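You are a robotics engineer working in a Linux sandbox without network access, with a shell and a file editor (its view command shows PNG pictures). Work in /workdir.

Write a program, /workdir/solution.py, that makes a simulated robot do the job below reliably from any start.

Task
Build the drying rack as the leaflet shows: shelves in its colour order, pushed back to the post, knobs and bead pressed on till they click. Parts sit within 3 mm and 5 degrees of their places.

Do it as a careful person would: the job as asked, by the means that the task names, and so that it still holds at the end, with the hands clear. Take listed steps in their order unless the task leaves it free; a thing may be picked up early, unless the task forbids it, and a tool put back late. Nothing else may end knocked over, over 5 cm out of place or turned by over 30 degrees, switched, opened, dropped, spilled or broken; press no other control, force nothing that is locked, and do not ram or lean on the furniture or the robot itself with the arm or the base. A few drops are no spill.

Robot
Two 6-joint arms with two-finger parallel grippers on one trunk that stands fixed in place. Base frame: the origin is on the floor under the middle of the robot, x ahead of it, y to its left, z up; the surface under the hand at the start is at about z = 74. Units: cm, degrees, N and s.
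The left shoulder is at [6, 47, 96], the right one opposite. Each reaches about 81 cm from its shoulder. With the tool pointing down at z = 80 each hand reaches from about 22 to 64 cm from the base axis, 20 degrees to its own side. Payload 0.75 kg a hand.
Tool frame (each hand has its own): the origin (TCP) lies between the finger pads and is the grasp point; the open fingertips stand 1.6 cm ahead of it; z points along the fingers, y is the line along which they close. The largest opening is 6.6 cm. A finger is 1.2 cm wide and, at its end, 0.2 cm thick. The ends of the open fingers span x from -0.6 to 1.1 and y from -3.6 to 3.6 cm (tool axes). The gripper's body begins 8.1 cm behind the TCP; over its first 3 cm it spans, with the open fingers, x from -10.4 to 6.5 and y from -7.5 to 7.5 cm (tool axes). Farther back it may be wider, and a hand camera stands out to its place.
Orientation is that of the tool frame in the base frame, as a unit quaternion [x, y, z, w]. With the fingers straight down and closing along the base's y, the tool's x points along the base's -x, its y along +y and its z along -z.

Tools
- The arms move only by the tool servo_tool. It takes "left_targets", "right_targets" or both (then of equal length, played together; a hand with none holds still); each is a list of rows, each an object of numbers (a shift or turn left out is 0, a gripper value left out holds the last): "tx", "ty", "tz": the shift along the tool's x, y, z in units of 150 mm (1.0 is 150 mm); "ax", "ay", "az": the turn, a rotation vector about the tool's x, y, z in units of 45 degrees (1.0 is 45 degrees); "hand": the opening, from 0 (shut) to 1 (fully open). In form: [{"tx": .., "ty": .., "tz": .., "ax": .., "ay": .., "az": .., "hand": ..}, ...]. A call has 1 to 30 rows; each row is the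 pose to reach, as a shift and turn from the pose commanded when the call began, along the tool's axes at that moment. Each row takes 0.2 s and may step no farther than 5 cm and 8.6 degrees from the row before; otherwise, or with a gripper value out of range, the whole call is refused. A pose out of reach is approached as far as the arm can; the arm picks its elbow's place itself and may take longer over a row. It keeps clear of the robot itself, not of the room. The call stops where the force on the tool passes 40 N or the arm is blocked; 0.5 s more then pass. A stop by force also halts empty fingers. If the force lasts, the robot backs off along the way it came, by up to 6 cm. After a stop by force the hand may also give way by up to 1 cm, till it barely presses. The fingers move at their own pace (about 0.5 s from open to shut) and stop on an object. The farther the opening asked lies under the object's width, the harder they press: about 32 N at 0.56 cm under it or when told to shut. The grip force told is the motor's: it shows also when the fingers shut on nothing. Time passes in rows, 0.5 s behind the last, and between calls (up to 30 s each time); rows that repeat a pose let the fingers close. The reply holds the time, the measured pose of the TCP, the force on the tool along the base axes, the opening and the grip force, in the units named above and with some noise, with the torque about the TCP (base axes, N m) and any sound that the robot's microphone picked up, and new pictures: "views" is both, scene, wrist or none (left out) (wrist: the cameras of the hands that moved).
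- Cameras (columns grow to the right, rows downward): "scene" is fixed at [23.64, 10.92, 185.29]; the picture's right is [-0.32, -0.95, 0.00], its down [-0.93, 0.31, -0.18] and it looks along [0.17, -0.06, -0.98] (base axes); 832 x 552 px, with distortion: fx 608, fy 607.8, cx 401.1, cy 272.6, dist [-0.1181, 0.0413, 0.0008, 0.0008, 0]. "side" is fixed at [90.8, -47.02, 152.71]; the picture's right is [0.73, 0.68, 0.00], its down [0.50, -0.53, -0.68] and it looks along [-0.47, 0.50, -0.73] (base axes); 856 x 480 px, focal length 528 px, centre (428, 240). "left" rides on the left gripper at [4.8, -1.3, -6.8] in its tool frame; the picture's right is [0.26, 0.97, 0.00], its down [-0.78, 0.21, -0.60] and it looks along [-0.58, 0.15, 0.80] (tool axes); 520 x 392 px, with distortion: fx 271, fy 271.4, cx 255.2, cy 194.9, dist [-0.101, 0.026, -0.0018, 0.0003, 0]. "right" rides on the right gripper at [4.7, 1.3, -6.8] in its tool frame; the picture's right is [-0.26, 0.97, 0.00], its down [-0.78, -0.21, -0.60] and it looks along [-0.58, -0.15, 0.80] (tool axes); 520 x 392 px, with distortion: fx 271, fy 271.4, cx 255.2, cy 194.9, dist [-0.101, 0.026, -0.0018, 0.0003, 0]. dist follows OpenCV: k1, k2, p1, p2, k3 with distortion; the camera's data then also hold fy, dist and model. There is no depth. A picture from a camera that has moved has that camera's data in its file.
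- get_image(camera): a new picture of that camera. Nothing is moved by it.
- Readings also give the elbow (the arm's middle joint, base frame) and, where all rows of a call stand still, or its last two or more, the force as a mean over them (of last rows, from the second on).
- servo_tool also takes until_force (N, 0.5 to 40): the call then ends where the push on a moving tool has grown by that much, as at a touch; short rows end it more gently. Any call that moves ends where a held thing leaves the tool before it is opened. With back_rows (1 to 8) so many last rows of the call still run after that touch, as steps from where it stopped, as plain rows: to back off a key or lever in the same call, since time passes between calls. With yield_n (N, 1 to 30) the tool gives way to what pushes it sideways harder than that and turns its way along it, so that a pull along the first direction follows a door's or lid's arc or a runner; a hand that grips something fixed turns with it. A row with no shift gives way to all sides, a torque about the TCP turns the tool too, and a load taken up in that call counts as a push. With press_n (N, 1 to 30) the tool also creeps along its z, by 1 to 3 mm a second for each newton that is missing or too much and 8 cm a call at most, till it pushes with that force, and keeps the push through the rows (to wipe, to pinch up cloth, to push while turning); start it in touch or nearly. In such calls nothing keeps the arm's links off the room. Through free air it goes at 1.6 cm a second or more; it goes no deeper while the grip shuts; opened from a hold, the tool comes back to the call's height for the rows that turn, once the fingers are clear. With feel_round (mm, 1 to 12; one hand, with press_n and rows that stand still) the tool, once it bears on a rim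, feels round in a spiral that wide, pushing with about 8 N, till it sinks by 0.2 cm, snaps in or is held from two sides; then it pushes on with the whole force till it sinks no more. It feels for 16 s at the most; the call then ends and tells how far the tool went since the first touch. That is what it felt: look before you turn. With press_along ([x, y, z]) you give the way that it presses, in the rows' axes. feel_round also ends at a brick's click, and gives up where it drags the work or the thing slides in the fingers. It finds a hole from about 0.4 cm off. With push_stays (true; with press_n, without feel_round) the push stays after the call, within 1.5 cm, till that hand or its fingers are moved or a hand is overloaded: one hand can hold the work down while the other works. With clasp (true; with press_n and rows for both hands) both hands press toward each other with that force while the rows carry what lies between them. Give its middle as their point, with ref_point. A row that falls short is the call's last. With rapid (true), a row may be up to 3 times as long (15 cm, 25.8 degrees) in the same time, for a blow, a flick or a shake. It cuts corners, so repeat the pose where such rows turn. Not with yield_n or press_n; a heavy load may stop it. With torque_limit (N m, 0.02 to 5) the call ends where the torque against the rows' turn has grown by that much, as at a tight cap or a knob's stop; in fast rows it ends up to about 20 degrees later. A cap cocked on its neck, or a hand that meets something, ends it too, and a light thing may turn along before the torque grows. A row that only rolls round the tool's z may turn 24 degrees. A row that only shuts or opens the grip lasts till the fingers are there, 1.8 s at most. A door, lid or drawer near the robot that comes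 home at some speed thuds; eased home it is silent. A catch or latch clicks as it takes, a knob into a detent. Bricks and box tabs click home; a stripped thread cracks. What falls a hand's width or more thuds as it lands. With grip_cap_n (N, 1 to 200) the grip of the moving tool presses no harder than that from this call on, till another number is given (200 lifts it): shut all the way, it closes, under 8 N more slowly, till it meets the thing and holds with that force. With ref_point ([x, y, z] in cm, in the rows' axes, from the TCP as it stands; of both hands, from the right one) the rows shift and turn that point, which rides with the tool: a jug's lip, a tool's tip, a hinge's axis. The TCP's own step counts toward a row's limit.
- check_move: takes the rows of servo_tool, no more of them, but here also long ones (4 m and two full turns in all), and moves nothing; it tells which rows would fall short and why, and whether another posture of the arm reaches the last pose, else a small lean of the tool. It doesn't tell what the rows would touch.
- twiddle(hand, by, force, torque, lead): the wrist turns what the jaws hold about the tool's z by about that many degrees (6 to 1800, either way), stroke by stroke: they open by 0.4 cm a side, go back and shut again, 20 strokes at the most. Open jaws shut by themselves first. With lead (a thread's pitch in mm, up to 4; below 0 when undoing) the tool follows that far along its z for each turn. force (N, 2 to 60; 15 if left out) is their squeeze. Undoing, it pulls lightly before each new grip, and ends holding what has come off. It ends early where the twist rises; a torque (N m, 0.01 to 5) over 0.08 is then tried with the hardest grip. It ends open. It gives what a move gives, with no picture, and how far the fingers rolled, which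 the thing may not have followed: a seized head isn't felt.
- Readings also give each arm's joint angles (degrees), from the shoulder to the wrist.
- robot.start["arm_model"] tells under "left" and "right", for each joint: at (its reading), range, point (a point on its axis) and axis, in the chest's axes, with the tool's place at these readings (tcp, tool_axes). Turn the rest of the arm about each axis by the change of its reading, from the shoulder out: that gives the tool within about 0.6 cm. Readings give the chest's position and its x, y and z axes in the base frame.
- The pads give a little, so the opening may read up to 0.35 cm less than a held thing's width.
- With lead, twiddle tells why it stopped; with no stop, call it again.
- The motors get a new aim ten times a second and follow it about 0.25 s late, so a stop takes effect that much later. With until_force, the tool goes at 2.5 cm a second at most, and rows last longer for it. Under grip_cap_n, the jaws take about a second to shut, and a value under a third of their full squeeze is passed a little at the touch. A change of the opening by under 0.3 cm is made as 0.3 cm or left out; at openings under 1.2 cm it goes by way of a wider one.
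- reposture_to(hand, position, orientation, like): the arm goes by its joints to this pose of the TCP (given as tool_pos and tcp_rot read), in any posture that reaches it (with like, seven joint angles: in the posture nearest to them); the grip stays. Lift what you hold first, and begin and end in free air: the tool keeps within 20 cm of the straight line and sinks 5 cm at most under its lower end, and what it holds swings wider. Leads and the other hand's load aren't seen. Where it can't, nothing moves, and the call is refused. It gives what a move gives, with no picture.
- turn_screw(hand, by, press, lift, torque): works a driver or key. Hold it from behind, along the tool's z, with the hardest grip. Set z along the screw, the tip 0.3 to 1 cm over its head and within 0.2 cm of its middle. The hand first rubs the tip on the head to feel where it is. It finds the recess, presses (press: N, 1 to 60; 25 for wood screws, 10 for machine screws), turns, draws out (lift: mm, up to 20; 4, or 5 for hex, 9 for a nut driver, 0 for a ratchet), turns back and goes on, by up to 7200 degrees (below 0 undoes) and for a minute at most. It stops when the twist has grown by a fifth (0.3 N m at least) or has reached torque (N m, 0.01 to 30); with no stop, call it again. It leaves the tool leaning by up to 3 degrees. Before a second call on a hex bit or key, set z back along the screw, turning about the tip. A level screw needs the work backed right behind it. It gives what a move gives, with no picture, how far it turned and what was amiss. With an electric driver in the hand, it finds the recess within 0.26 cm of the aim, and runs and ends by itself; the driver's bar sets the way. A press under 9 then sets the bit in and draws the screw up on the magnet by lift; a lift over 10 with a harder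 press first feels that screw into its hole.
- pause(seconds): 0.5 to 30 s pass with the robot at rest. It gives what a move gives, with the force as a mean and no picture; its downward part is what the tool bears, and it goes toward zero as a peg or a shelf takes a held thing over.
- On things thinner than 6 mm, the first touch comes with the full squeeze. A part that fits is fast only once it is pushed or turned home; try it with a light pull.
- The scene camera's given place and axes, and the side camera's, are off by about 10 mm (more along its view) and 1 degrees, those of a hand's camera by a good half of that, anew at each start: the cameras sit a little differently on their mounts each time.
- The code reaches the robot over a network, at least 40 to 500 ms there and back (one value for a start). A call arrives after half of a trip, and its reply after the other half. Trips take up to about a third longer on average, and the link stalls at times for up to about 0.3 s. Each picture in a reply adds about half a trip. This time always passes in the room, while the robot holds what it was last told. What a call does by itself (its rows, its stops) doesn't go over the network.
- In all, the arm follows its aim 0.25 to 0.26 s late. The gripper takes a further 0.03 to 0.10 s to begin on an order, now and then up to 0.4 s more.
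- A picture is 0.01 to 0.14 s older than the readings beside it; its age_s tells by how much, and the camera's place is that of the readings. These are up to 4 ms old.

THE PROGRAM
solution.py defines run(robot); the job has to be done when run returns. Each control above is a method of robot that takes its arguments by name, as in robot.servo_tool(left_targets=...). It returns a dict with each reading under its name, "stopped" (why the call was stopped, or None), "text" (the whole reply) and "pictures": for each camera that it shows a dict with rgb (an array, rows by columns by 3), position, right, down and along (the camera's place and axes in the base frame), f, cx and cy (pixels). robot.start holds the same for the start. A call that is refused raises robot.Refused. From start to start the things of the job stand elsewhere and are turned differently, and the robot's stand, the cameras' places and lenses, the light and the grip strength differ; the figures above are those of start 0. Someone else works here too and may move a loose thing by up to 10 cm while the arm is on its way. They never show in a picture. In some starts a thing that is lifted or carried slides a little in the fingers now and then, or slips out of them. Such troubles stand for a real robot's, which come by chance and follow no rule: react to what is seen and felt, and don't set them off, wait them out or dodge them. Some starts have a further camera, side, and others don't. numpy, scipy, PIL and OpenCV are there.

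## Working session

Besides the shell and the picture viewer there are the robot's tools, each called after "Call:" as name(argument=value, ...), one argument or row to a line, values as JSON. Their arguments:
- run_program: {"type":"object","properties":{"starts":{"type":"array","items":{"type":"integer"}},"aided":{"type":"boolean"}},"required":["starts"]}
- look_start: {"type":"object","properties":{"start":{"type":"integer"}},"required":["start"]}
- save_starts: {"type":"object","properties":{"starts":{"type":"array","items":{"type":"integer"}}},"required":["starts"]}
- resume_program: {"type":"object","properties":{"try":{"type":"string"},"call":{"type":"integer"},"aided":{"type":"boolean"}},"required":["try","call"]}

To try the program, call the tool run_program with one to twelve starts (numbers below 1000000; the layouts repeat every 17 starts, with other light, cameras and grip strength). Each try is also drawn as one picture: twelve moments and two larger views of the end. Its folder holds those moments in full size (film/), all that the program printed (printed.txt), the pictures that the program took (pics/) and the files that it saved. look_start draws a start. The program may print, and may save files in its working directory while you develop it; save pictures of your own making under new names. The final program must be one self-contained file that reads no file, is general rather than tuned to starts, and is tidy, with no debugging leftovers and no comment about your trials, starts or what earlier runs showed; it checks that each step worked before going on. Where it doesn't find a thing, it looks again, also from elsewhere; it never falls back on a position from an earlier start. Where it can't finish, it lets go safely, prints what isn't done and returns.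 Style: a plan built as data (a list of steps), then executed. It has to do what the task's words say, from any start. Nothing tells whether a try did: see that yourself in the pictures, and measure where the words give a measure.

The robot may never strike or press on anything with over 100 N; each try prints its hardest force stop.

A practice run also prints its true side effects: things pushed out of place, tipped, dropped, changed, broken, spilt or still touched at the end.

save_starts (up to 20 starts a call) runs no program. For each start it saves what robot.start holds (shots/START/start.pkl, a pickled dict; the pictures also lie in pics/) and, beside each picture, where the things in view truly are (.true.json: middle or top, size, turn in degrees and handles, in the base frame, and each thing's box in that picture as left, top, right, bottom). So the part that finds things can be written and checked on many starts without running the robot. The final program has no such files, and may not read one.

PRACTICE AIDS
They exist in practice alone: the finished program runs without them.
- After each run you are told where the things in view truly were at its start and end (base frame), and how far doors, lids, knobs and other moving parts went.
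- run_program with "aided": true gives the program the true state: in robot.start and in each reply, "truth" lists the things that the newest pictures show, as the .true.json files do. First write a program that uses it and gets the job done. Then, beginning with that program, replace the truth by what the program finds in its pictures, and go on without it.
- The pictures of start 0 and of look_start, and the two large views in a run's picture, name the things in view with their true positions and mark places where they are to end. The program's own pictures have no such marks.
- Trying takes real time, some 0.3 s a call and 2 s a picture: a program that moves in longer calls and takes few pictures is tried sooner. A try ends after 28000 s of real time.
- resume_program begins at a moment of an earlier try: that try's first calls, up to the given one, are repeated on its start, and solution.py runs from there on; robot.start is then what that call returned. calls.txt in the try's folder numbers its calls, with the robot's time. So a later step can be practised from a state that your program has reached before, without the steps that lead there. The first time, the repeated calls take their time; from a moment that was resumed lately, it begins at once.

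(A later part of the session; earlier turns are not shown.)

View /workdir/v/leaf0.png

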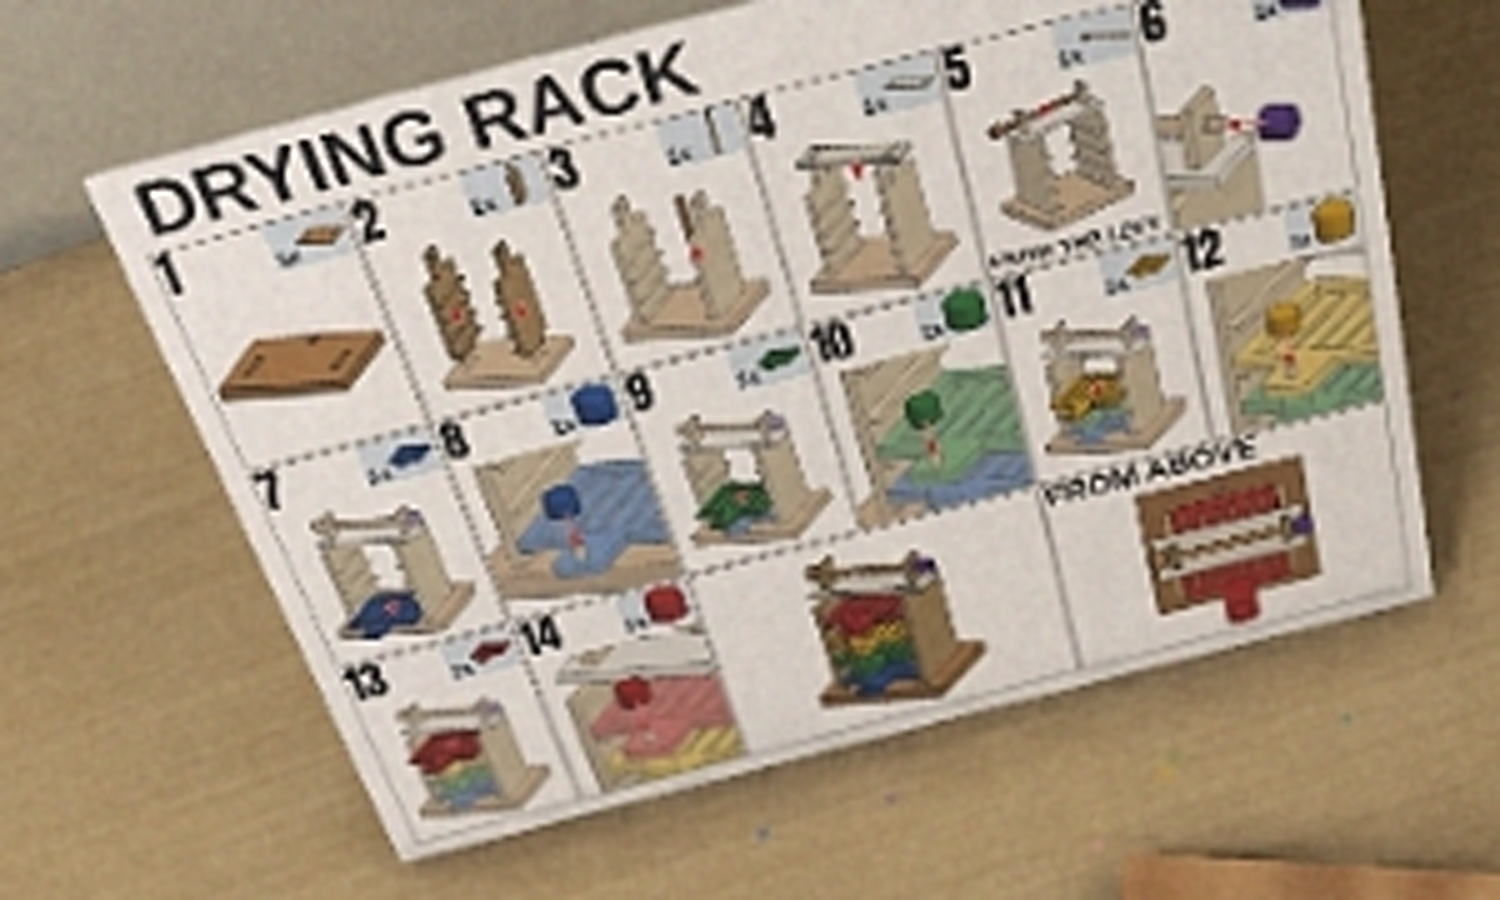

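View /workdir/v/m0.png

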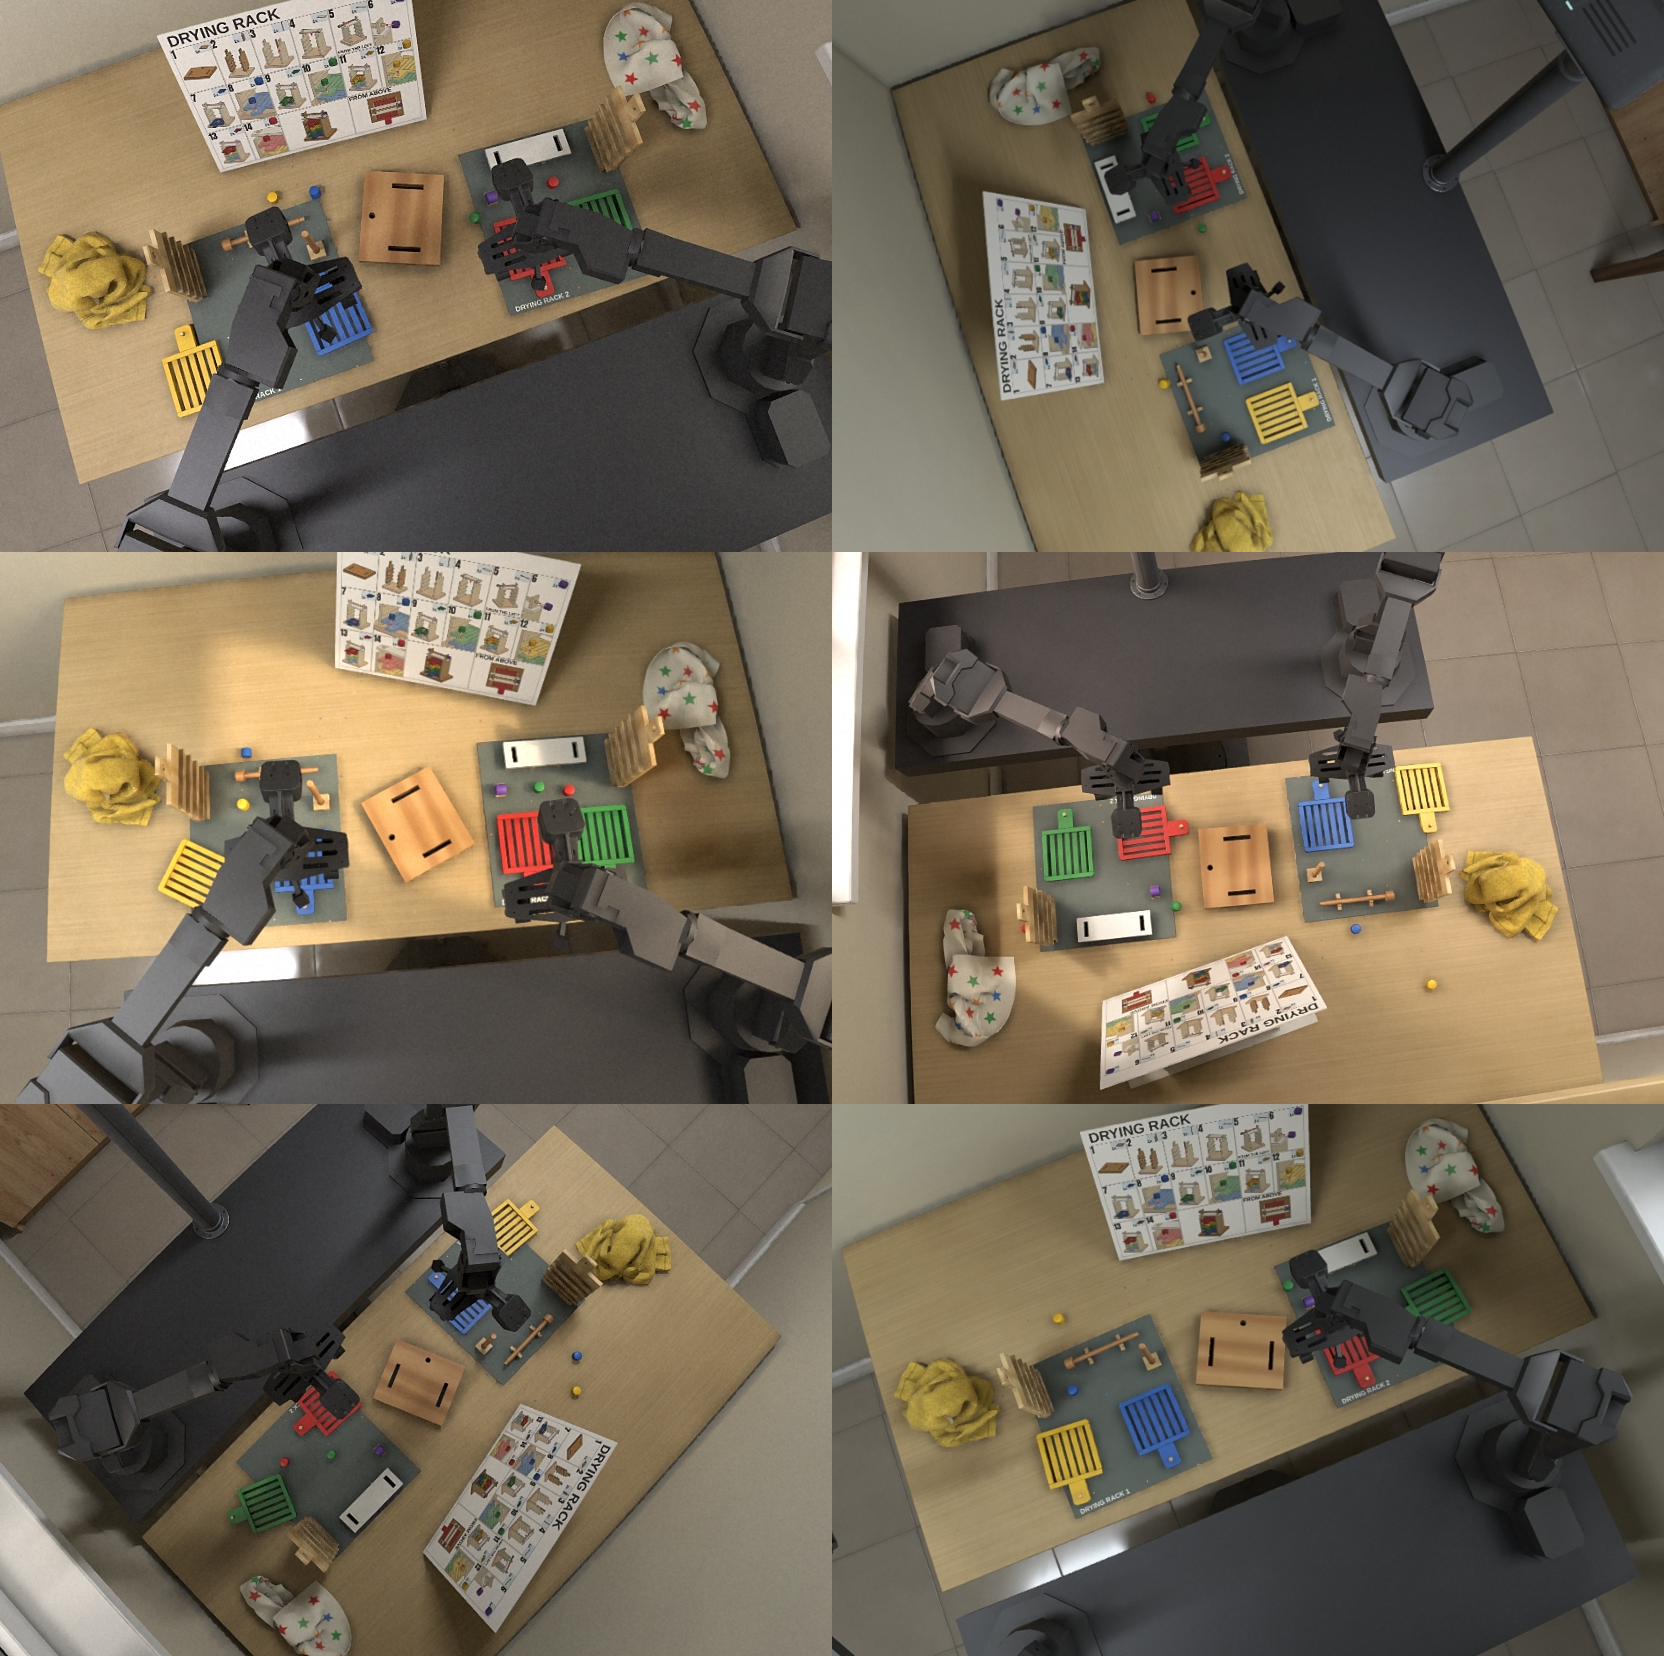

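View /workdir/v/m1.png

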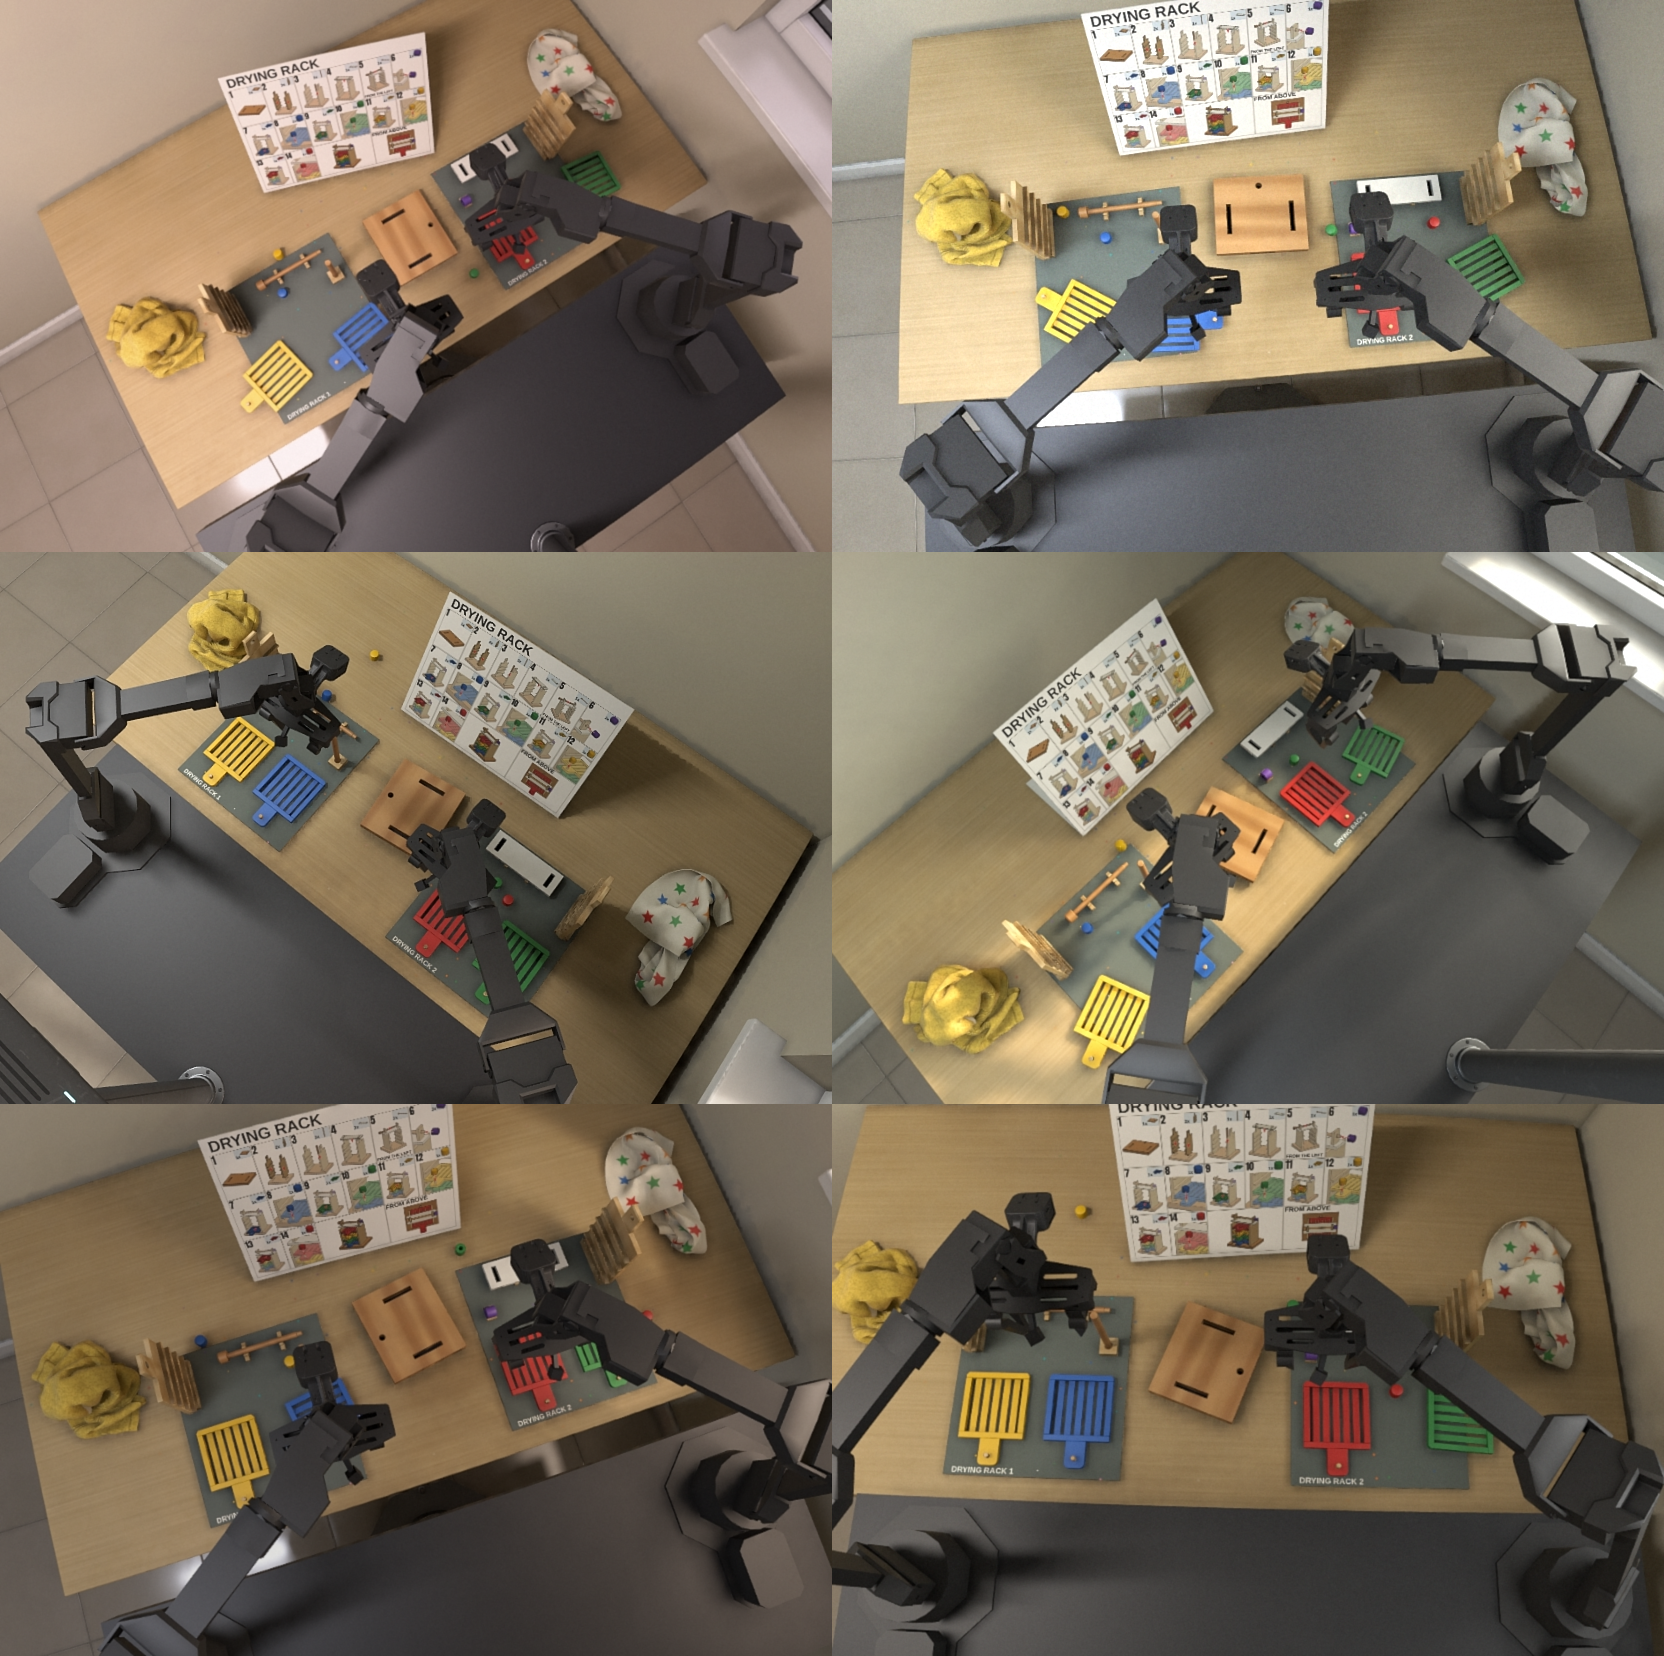

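View /workdir/v/m2.png

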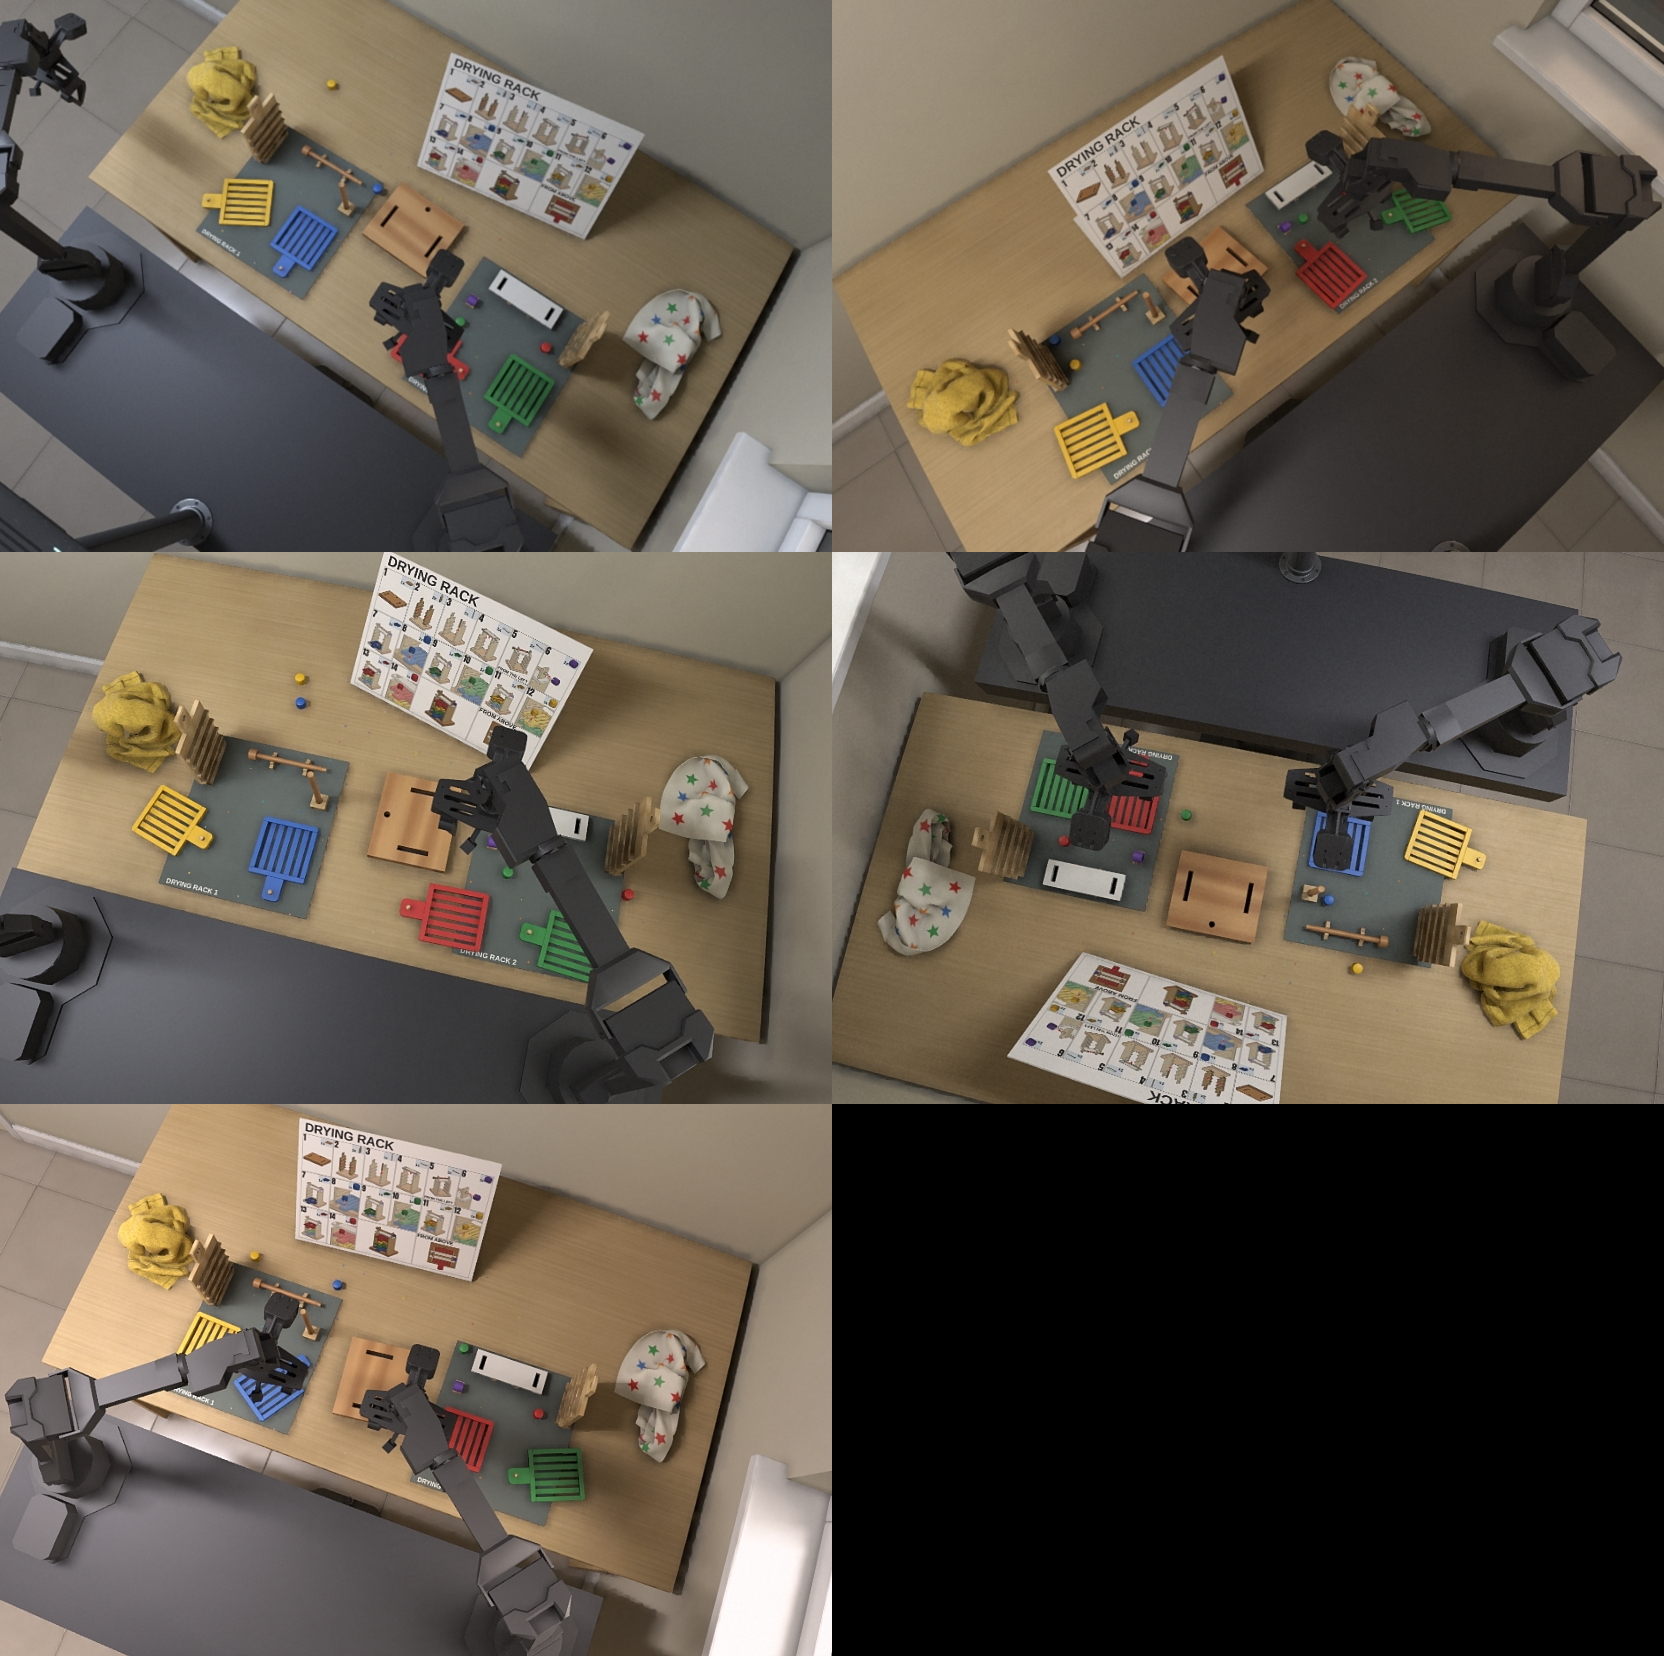

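```bash
cd /workdir; python3 -c "
import json,glob,pickle
for s in range(17):
    T={}
    for f in sorted(glob.glob(f'shots/{s}/pics/*.true.json')):
        for t in json.load(open(f))['things']:
            T[(t['name'],tuple(t['centre']))]=t
    d=pickle.load(open(f'shots/{s}/start.pkl','rb'))
    print('==',s,list(d['pictures']),d['pictures']['scene']['position'],d['pictures']['scene']['f'], d['pictures'].get('side',{}).get('position'))
    by={}
    for (n,c),t in T.items(): by.setdefault(n,[]).append('(%.0f,%.0f,%.1f y%.0f%s)'%(*c,t['yaw'],(' t%d'%t['tilt']) if t['tilt'] else ''))
    print('; '.join(n.split()[-1]+' '+''.join(v) for n,v in by.items()))
"
```

```text
== 0 ['scene', 'right', 'left', 'side'] [ 23.64  10.92 185.29] 608.0 [ 90.8  -47.02 152.71]
base (51,2,75.0 y-22); panel (54,43,85.4 y-90)(52,-39,85.4 y87); post (50,20,82.1 y-90); yoke (55,-25,76.0 y-93); rod (57,28,76.1 y0 t90); shelf (40,20,75.5 y95)(35,-33,75.5 y-93)(37,48,75.4 y90 t4)(36,-19,75.5 y-93); bead (49,-15,75.7 y177 t90); knob (62,16,75.2 y131 t19)(47,-11,75.3 y-178 t27)(63,24,74.9 y24)(48,-28,75.5 y-37); board (43,-26,75.1 y-93)
== 1 ['scene', 'right', 'left', 'side'] [ 38.92  19.22 218.69] 607.9 [-10.41 -58.63 195.19]
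base (48,4,75.0 y75); panel (49,43,85.4 y-90)(49,-39,85.4 y90); post (46,20,82.1 y-90); yoke (52,-25,76.0 y-90); rod (52,28,76.1 y0 t90); shelf (32,24,75.5 y-90)(32,-34,75.5 y-90)(32,38,75.5 y-90)(32,-20,75.5 y-90); bead (45,-16,75.7 y-180 t90); knob (47,39,75.5 y27)(35,-9,74.9 y170)(56,23,75.2 y-134 t20)(36,-44,74.9 y0); board (39,-27,75.1 y-90)
== 2 ['scene', 'right', 'left', 'side'] [ 23.81  10.1  185.43] 575.8 [ -7.06 -56.71 190.63]
base (45,6,75.0 y25); panel (54,48,85.4 y-90)(54,-34,85.4 y90); post (50,24,82.1 y-90); yoke (57,-20,76.0 y-90); rod (57,33,76.1 y0 t90); shelf (37,29,75.5 y-90)(37,-29,75.5 y-90)(37,48,75.5 y-29)(37,-15,75.5 y-90); bead (50,-10,75.7 y-180 t90); knob (62,39,75.0 y90 t87)(50,-18,75.5 y90)(51,40,75.5 y-62)(49,-24,75.5 y118); board (44,36,75.1 y-90)
== 3 ['scene', 'right', 'left', 'side'] [ 70.83   9.54 222.95] 680.1 [ 21.1  -43.99 168.13]
base (46,13,75.0 y178); panel (54,53,85.4 y-90)(54,-29,85.4 y90); post (50,30,82.1 y-90); yoke (57,-15,76.0 y-90); rod (57,38,76.1 y0 t90); shelf (37,34,75.5 y-90)(37,-24,75.5 y-90)(36,57,75.5 y91 t5)(37,-5,75.5 y-178); bead (50,-6,75.7 y-180 t90); knob (63,37,74.9 y53)(54,-1,75.3 y-67 t27)(77,51,74.9 y-135)(55,-35,74.9 y7); board (44,41,75.1 y-90)
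== 4 ['scene', 'right', 'left', 'side'] [ 44.66  -2.08 194.71] 503.8 [ 23.74 -67.67 163.41]
base (40,8,75.0 y22); panel (49,48,85.4 y-90)(49,-34,85.4 y90); post (46,24,82.1 y-90); yoke (52,-20,76.0 y-90); rod (52,33,76.1 y0 t90); shelf (32,29,75.5 y-90)(34,-40,75.4 y-23 t3)(30,52,75.5 y176 t4)(28,-13,75.5 y-4); bead (45,-10,75.7 y-180 t90); knob (63,39,74.9 y38)(38,-19,75.5 y104)(69,32,74.9 y83)(31,-28,75.5 y166); board (39,36,75.1 y-90)
== 5 ['scene', 'right', 'left', 'side'] [ 20.51   2.61 197.79] 618.7 [ 29.01  66.23 180.19]Traceback (most recent call last):
  File "<string>", line 11, in <module>
    for (n,c),t in T.items(): by.setdefault(n,[]).append('(%.0f,%.0f,%.1f y%.0f%s)'%(*c,t['yaw'],(' t%d'%t['tilt']) if t['tilt'] else ''))
                                                                                        ~^^^^^^^
KeyError: 'yaw'
```

```bash
cd /workdir; python3 -c "
import json,glob,pickle
for s in range(5,17):
    T={}
    for f in sorted(glob.glob(f'shots/{s}/pics/*.true.json')):
        for t in json.load(open(f))['things']:
            T[(t['name'],tuple(t['centre']))]=t
    d=pickle.load(open(f'shots/{s}/start.pkl','rb'))
    print('==',s,len(d['pictures']),d['left_tool_pos'],d['right_tool_pos'])
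    by={}
    for (n,c),t in T.items():
        if 'yaw' not in t: print(t); continue
        by.setdefault(n,[]).append('(%.0f,%.0f,%.1f y%.0f%s)'%(*c,t['yaw'],(' t%d'%t['tilt']) if t['tilt'] else ''))
    print('; '.join(n.split()[-1]+' '+''.join(v) for n,v in by.items()))
"
```

```text
== 5 4 [36.59, 66.91, 106.61] [37.01, -19.5, 100.78]
{'name': 'yellow t-shirt', 'centre': [59.1, 52.0, 77.2], 'corners': [[49.1, 44.9, 74.3], [54.0, 41.9, 74.4], [70.8, 56.7, 74.8], [63.5, 61.9, 74.2]], 'top_z': 85.1, 'own_corners': [[59.5, 44.1, 74.1], [58.7, 51.3, 74.1], [68.9, 56.9, 74.1], [51.4, 46.5, 74.1]], 'lies_open': 0.2, 'neck': [61.3, 60.4, 74.5], 'box': [232, 430, 347, 480]}
base (46,-9,75.0 y-116); panel (54,33,85.4 y-88)(54,-49,85.4 y90); post (51,9,82.1 y-88); yoke (57,-35,76.0 y-90); rod (57,18,76.1 y2 t90); shelf (37,13,75.5 y-88)(40,-48,75.5 y-176)(37,32,75.5 y-95)(37,-30,75.5 y-90); bead (50,-26,75.7 y-180 t90); knob (52,26,75.5 y163)(55,-23,75.5 y-125)(67,24,74.9 y-119); board (44,-37,75.1 y-90)
== 6 4 [28.66, 4.76, 108.44] [36.92, -19.69, 103.08]
base (50,-10,75.0 y179); panel (54,33,85.4 y-90)(54,-49,85.4 y90); post (50,10,82.1 y-90); yoke (57,-35,76.0 y-90); rod (57,18,76.1 y0 t90); shelf (34,13,75.5 y-171)(40,-53,75.5 y176 t4)(37,34,75.5 y-166)(37,-30,75.5 y-90); bead (50,-26,75.7 y-180 t90); knob (53,22,75.5 y-84)(35,-18,74.9 y59)(62,18,75.2 y-117 t18)(48,-37,75.5 y33); board (44,-37,75.1 y-90)
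== 7 4 [34.09, 9.51, 100.0] [32.59, -13.97, 104.91]
base (55,-3,75.0 y-92); panel (55,40,85.4 y-88)(54,-44,85.4 y90); post (52,16,82.1 y-88); yoke (57,-30,76.0 y-90); rod (58,24,76.1 y2 t90); shelf (35,14,75.5 y-3)(39,-43,75.5 y-157)(39,35,75.5 y148)(37,-25,75.5 y-90); bead (50,-20,75.7 y-180 t90); knob (53,28,75.5 y-98)(50,-16,75.2 y-6 t19)(59,36,75.5 y-66)(50,-36,75.5 y90); board (45,27,75.1 y-88)
== 8 4 [35.88, 21.52, 106.25] [33.45, -11.53, 98.5]
base (47,5,75.0 y7); panel (49,48,85.4 y-90)(49,-34,85.4 y90); post (46,24,82.1 y-90); yoke (52,-20,76.0 y-90); rod (52,33,76.1 y0 t90); shelf (32,29,75.5 y-90)(32,-29,75.5 y-90)(32,43,75.5 y-90)(32,-15,75.5 y-90); bead (45,-10,75.7 y-180 t90); knob (56,37,75.2 y108 t22)(45,-18,75.5 y90)(71,35,74.9 y-176)(44,-22,75.5 y147); board (39,-22,75.1 y-90)
== 9 4 [33.04, 12.83, 103.76] [34.7, -23.41, 103.66]
base (41,-5,75.0 y16); panel (49,38,85.4 y-90)(49,-44,85.4 y90); post (46,14,82.1 y-90); yoke (52,-30,76.0 y-90); rod (52,23,76.1 y0 t90); shelf (32,19,75.5 y-90)(32,-41,75.5 y-166)(32,39,75.5 y-159)(32,-25,75.5 y-90); bead (45,-20,75.7 y-180 t90); knob (48,30,75.5 y117)(43,-28,75.5 y-152)(56,13,75.2 y-53 t24)(43,-49,74.9 y-56); board (39,-32,75.1 y-90)
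== 10 4 [32.95, 13.09, 102.15] [37.23, -19.01, 101.83]
base (53,-5,75.0 y10); panel (54,38,85.4 y-90)(54,-44,85.4 y90); post (50,14,82.1 y-90); yoke (57,-30,76.0 y-90); rod (57,23,76.1 y0 t90); shelf (40,17,75.5 y-171)(37,-39,75.5 y-90)(37,33,75.5 y-90)(37,-25,75.5 y-90); bead (50,-20,75.7 y-180 t90); knob (62,34,74.9 y72)(64,-19,74.9 y2 t180)(52,18,75.5 y52)(40,-50,74.9 y127); board (44,-32,75.1 y-90)
== 11 4 [37.19, 25.87, 106.56] [34.61, -7.64, 102.76]
base (43,7,75.0 y160); panel (49,48,85.4 y-90)(49,-34,85.4 y90); post (46,24,82.1 y-90); yoke (52,-20,76.0 y-90); rod (52,33,76.1 y0 t90); shelf (32,29,75.5 y-90)(34,-38,75.5 y-3 t4)(32,43,75.5 y-90)(32,-15,75.5 y-90); bead (45,-10,75.7 y-180 t90); knob (47,38,75.5 y-103)(54,-7,75.5 y-46)(72,32,74.9 y45)(39,-25,75.5 y-81); board (39,-22,75.1 y-90)
== 12 4 [33.46, 70.7, 99.64] [31.49, -16.23, 107.94]
{'name': 'yellow t-shirt', 'centre': [59.0, 57.0, 77.2], 'corners': [[49.1, 50.0, 74.3], [53.9, 46.9, 74.4], [70.8, 61.8, 74.8], [63.5, 66.9, 74.2]], 'top_z': 85.1, 'own_corners': [[59.5, 49.1, 74.1], [58.7, 56.3, 74.1], [68.9, 61.9, 74.1], [51.4, 51.6, 74.1]], 'lies_open': 0.2, 'neck': [61.3, 65.4, 74.5], 'box': [42, 408, 206, 480]}
base (56,-1,75.0 y-92); panel (54,38,85.4 y-88)(53,-44,85.4 y90); post (51,14,82.1 y-88); yoke (56,-30,76.0 y-90); rod (58,23,76.1 y2 t90); shelf (38,18,75.5 y-88)(36,-40,75.5 y-90)(38,36,75.5 y-148)(35,-20,75.5 y1); bead (49,-21,75.7 y-180 t90); knob (59,11,75.5 y-125)(44,-21,75.5 y-125)(75,36,74.9 y-13)(49,-40,75.5 y121)
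== 13 4 [34.19, 9.35, 102.9] [36.48, -20.53, 102.36]
base (50,-1,75.0 y-80); panel (54,38,85.4 y-90)(54,-44,85.4 y90); post (50,14,82.1 y-90); yoke (57,-30,76.0 y-90); rod (57,23,76.1 y0 t90); shelf (37,19,75.5 y-90)(36,-48,75.5 y164 t4)(37,37,75.5 y-10)(38,-21,75.5 y96); bead (50,-20,75.7 y-180 t90); knob (59,35,75.5 y-99)(49,-25,75.5 y-65)(52,34,75.5 y-141)(48,-38,75.5 y-13); board (44,-32,75.1 y-90)
== 14 4 [36.7, 66.31, 98.55] [36.54, -20.31, 104.76]
{'name': 'yellow t-shirt', 'centre': [54.1, 52.0, 77.2], 'corners': [[44.1, 44.9, 74.3], [49.0, 41.9, 74.4], [65.8, 56.7, 74.8], [58.5, 61.9, 74.2]], 'top_z': 85.1, 'own_corners': [[54.5, 44.1, 74.1], [53.7, 51.3, 74.1], [63.9, 56.9, 74.1], [46.4, 46.5, 74.1]], 'lies_open': 0.2, 'neck': [56.3, 60.4, 74.5], 'box': [205, 154, 283, 229]}
base (46,-10,75.0 y0); panel (49,33,85.4 y-90)(49,-49,85.4 y90); post (46,10,82.1 y-90); yoke (52,-35,76.0 y-90); rod (52,18,76.1 y0 t90); shelf (32,14,75.5 y-90)(29,-42,75.5 y175)(35,36,75.6 y-16 t4)(29,-19,75.4 y-179 t3); bead (45,-26,75.7 y-180 t90); knob (66,19,74.9 y2)(40,-29,75.5 y130)(72,21,74.9 y59)(41,-53,74.9 y-37)
== 15 4 [33.46, 11.64, 101.83] [36.87, -19.71, 104.04]
base (50,-3,75.0 y-90); panel (49,38,85.4 y-90)(49,-44,85.4 y90); post (46,14,82.1 y-90); yoke (52,-30,76.0 y-90); rod (52,23,76.1 y0 t90); shelf (32,19,75.5 y-90)(32,-39,75.5 y-90)(31,41,75.5 y169)(32,-25,75.5 y-90); bead (45,-20,75.7 y-180 t90); knob (46,18,75.5 y0)(35,-13,74.9 y-35)(58,26,74.9 y79)(45,-36,75.5 y90); board (39,26,75.1 y-90)
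== 16 4 [33.34, 12.06, 104.19] [32.79, -13.32, 103.31]
base (45,-3,75.0 y-174); panel (54,38,85.4 y-90)(54,-44,85.4 y91); post (50,14,82.1 y-90); yoke (57,-30,76.0 y-89); rod (57,23,76.1 y0 t90); shelf (38,18,75.5 y57)(38,-44,75.5 y-159)(38,35,75.5 y-93)(37,-24,75.5 y-89); bead (50,-20,75.7 y-179 t90); knob (63,13,74.9 y30)(58,-18,75.5 y19)(63,34,74.9 y-82)(50,-38,75.5 y144); board (44,26,75.1 y-90)
```

Call:
look_start(
  start=15,
)

```text
time: 0.0
left_tool_pos: [33.46, 11.64, 101.83]
left_tcp_rot: [0.001, 1.0, 0.005, -0.004]
left_contact_force: [-0.1, -0.5, 0.8]
left_moment: [0.01, 0.07, -0.01]
left_grip_width: 6.6
left_gripper_force: 0.0
left_joint angles: [52.2, 18.3, 0.0, 73.4, 0.0, 89.2, 52.0]
left_elbow: [15.19, 35.1, 122.59]
right_tool_pos: [36.87, -19.71, 104.04]
right_tcp_rot: [0.0, 1.0, -0.005, -0.005]
right_contact_force: [0.3, -0.2, 0.1]
right_moment: [-0.01, -0.04, 0.0]
right_grip_width: 6.6
right_gripper_force: 0.0
right_joint angles: [41.5, 10.9, 0.0, 79.7, 0.0, 90.3, 41.4]
right_elbow: [14.61, -39.41, 124.29]
chest position: [-0.01, 0.02, 95.99]
chest axes: [[1.0, 0.0, 0.0], [0.0, 1.0, 0.0], [0.0, 0.0, 1.0]]
pictures: runs/002_start15/pics/000_scene.png, runs/002_start15/pics/000_right.png, runs/002_start15/pics/000_left.png, runs/002_start15/pics/000_side.png
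```

```bash
cd /workdir; ls runs/*/ runs/*/pics; python3 -c "
import cv2
im=cv2.imread('runs/002_start15/pics/000_side.png')
cv2.imwrite('v/a.png',im)
import numpy as np
ims=[cv2.imread(f'shots/{s}/pics/000_side.png') for s in (0,4)]
c=ims[0][90:480,170:660]
cv2.imwrite('v/b.png',cv2.resize(c,None,fx=3,fy=3,interpolation=cv2.INTER_CUBIC))
"
```

```text
runs/002_start15/:
pics

runs/002_start15/pics:
000_left.json
000_left.png
000_right.json
000_right.png
000_scene.json
000_scene.png
000_side.json
000_side.png
```

View /workdir/v/b.png

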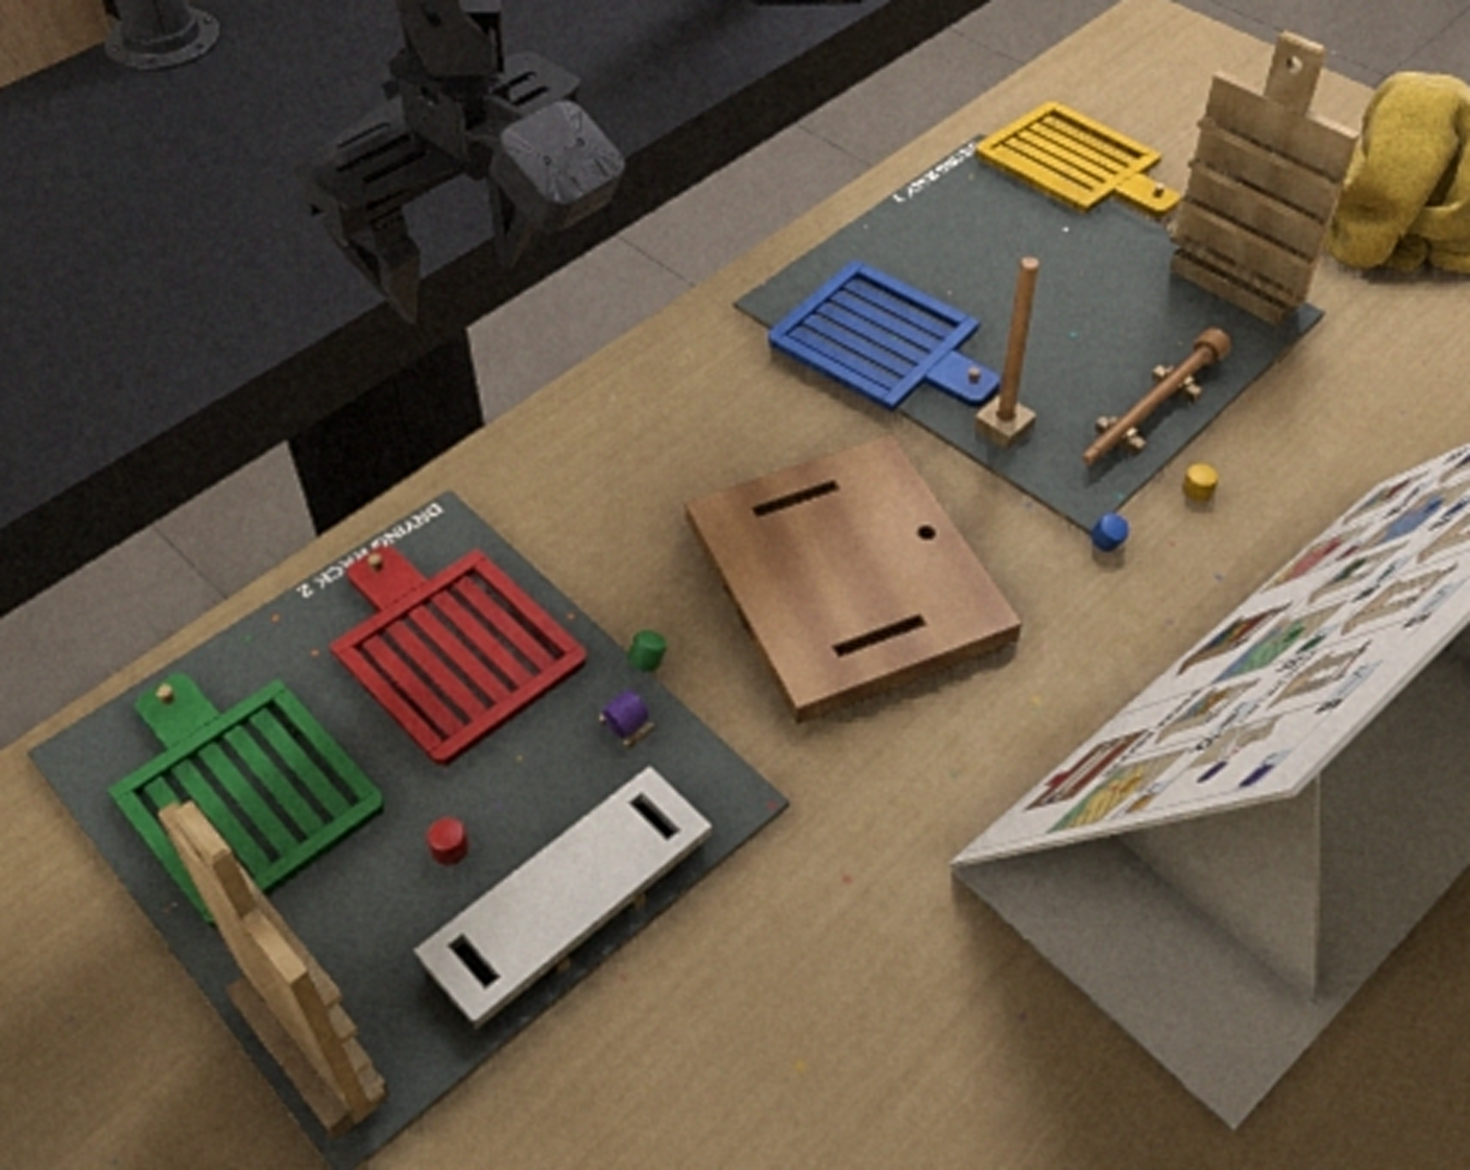

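```bash
mkdir -p /workdir/dev && cd /workdir && cat > solution.py <<'EOF'
import numpy as np, pickle, os, sys, time
from scipy.spatial.transform import Rotation as Rot

def pose(r, h):
    T = np.eye(4); T[:3,:3] = Rot.from_quat(r[h+'_tcp_rot']).as_matrix(); T[:3,3] = r[h+'_tool_pos']; return T
def frame(p, z, y):
    z = np.array(z,float); z/=np.linalg.norm(z); y=np.array(y,float); y=y-z*(y@z); y/=np.linalg.norm(y)
    T=np.eye(4); T[:3,:3]=np.c_[np.cross(y,z),y,z]; T[:3,3]=p; return T
def tool(p, az, tilt):
    a,t=np.radians([az,tilt])
    return frame(p,[np.cos(a)*np.sin(t),np.sin(a)*np.sin(t),-np.cos(t)],[-np.sin(a),np.cos(a),0])
class Bot:
    def __init__(s, robot):
        s.robot=robot; s.r=robot.start; s.log=[]
        s.cmd={h:pose(s.r,h) for h in('left','right')}
    def go(s,h,T,hand=None,views=None,step=3.0,**kw):
        while True:
            D=np.linalg.inv(s.cmd[h])@T
            rv=Rot.from_matrix(D[:3,:3]).as_rotvec(degrees=True); t=D[:3,3]
            n=max(1,int(np.ceil(max(np.linalg.norm(t)/step,np.linalg.norm(rv)/8))))
            m=min(n,28)
            rows=[dict(zip(('tx','ty','tz','ax','ay','az'),map(float,np.r_[t/15,rv/45]*k/n))) for k in range(1,m+1)]
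            if hand is not None:
                for r in rows: r['hand']=hand
            if m==n: rows+= [rows[-1]]*2
            t0=time.time()
            k=dict(kw)
            if views and m==n: k['views']=views
            s.r=s.robot.servo_tool(**{h+'_targets':rows},**k)
            E=np.eye(4); E[:3,:3]=Rot.from_rotvec(rv*m/n,degrees=True).as_matrix(); E[:3,3]=t*m/n
            s.cmd[h]=s.cmd[h]@E
            P=pose(s.r,h)
            print(h,'cmd',s.cmd[h][:3,3].round(2),'err',(P[:3,3]-s.cmd[h][:3,3]).round(2),Rot.from_matrix(P[:3,:3]@s.cmd[h][:3,:3].T).as_rotvec(degrees=True).round(1),'F',s.r[h+'_contact_force'],s.r['stopped'],'t',s.r['time'],'real %.1f'%(time.time()-t0))
            s.log.append((h,s.cmd[h].copy(),s.r))
            if m==n or s.r['stopped']: return s.r
def run(robot):
    print(os.getcwd(), os.path.exists('/workdir/dev'), os.cpu_count(), sys.version)
    b=Bot(robot)
    th=robot.start['truth']
    print(th)
    L,R='left','right'
    # leaflet
    b.go(L,tool([50,15,108],-25,75),views='wrist')
    b.go(L,tool([56,8,100],-25,85),views='wrist')
    print(b.r['text'])
    b.go(L,tool([40,20,104],0,20))
    # base
    b.go(L,tool([45,3,88],-45,25),views='wrist')
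    b.go(L,tool([42,16,100],0,20))
    # shelf
    b.go(L,tool([29,19,84],0,0),views='wrist')
    b.go(L,tool([22,19,80],0,45),views='wrist')
    b.go(L,tool([32,19,100],0,0))
    # rod
    b.go(L,tool([46,26,96],0,0))
    b.go(L,tool([50,26,86],0,10),views='wrist')
    b.go(L,tool([46,26,100],0,10))
    b.go(L,tool([34,30,100],0,30))
    b.go(L,tool([36,35,90],0,60),views='wrist')
    b.go(L,tool([36,38,98],0,70),views='wrist')
    b.go(L,tool([40,38,104],0,20),views='wrist')
    # right: bead, yoke, panel
    b.go(R,tool([43,-20,82],0,0),views='wrist')
    b.go(R,tool([50,-28,86],0,0),views='wrist')
    b.go(R,tool([42,-26,80],0,60),views='wrist')
    b.go(R,tool([40,-24,98],0,30))
    b.go(R,tool([44,-30,96],-60,45),views='wrist')
    b.go(R,tool([44,-33,86],-60,55),views='wrist')
    b.go(R,tool([44,-30,100],-60,45))
    b.go(R,tool([36,-44,100],0,50),views='wrist')
    b.go(R,tool([35,-44,86],0,70),views='wrist')
    pickle.dump((robot.start,b.log),open('log.pkl','wb'))
EOF
```

```text
(no output)
```

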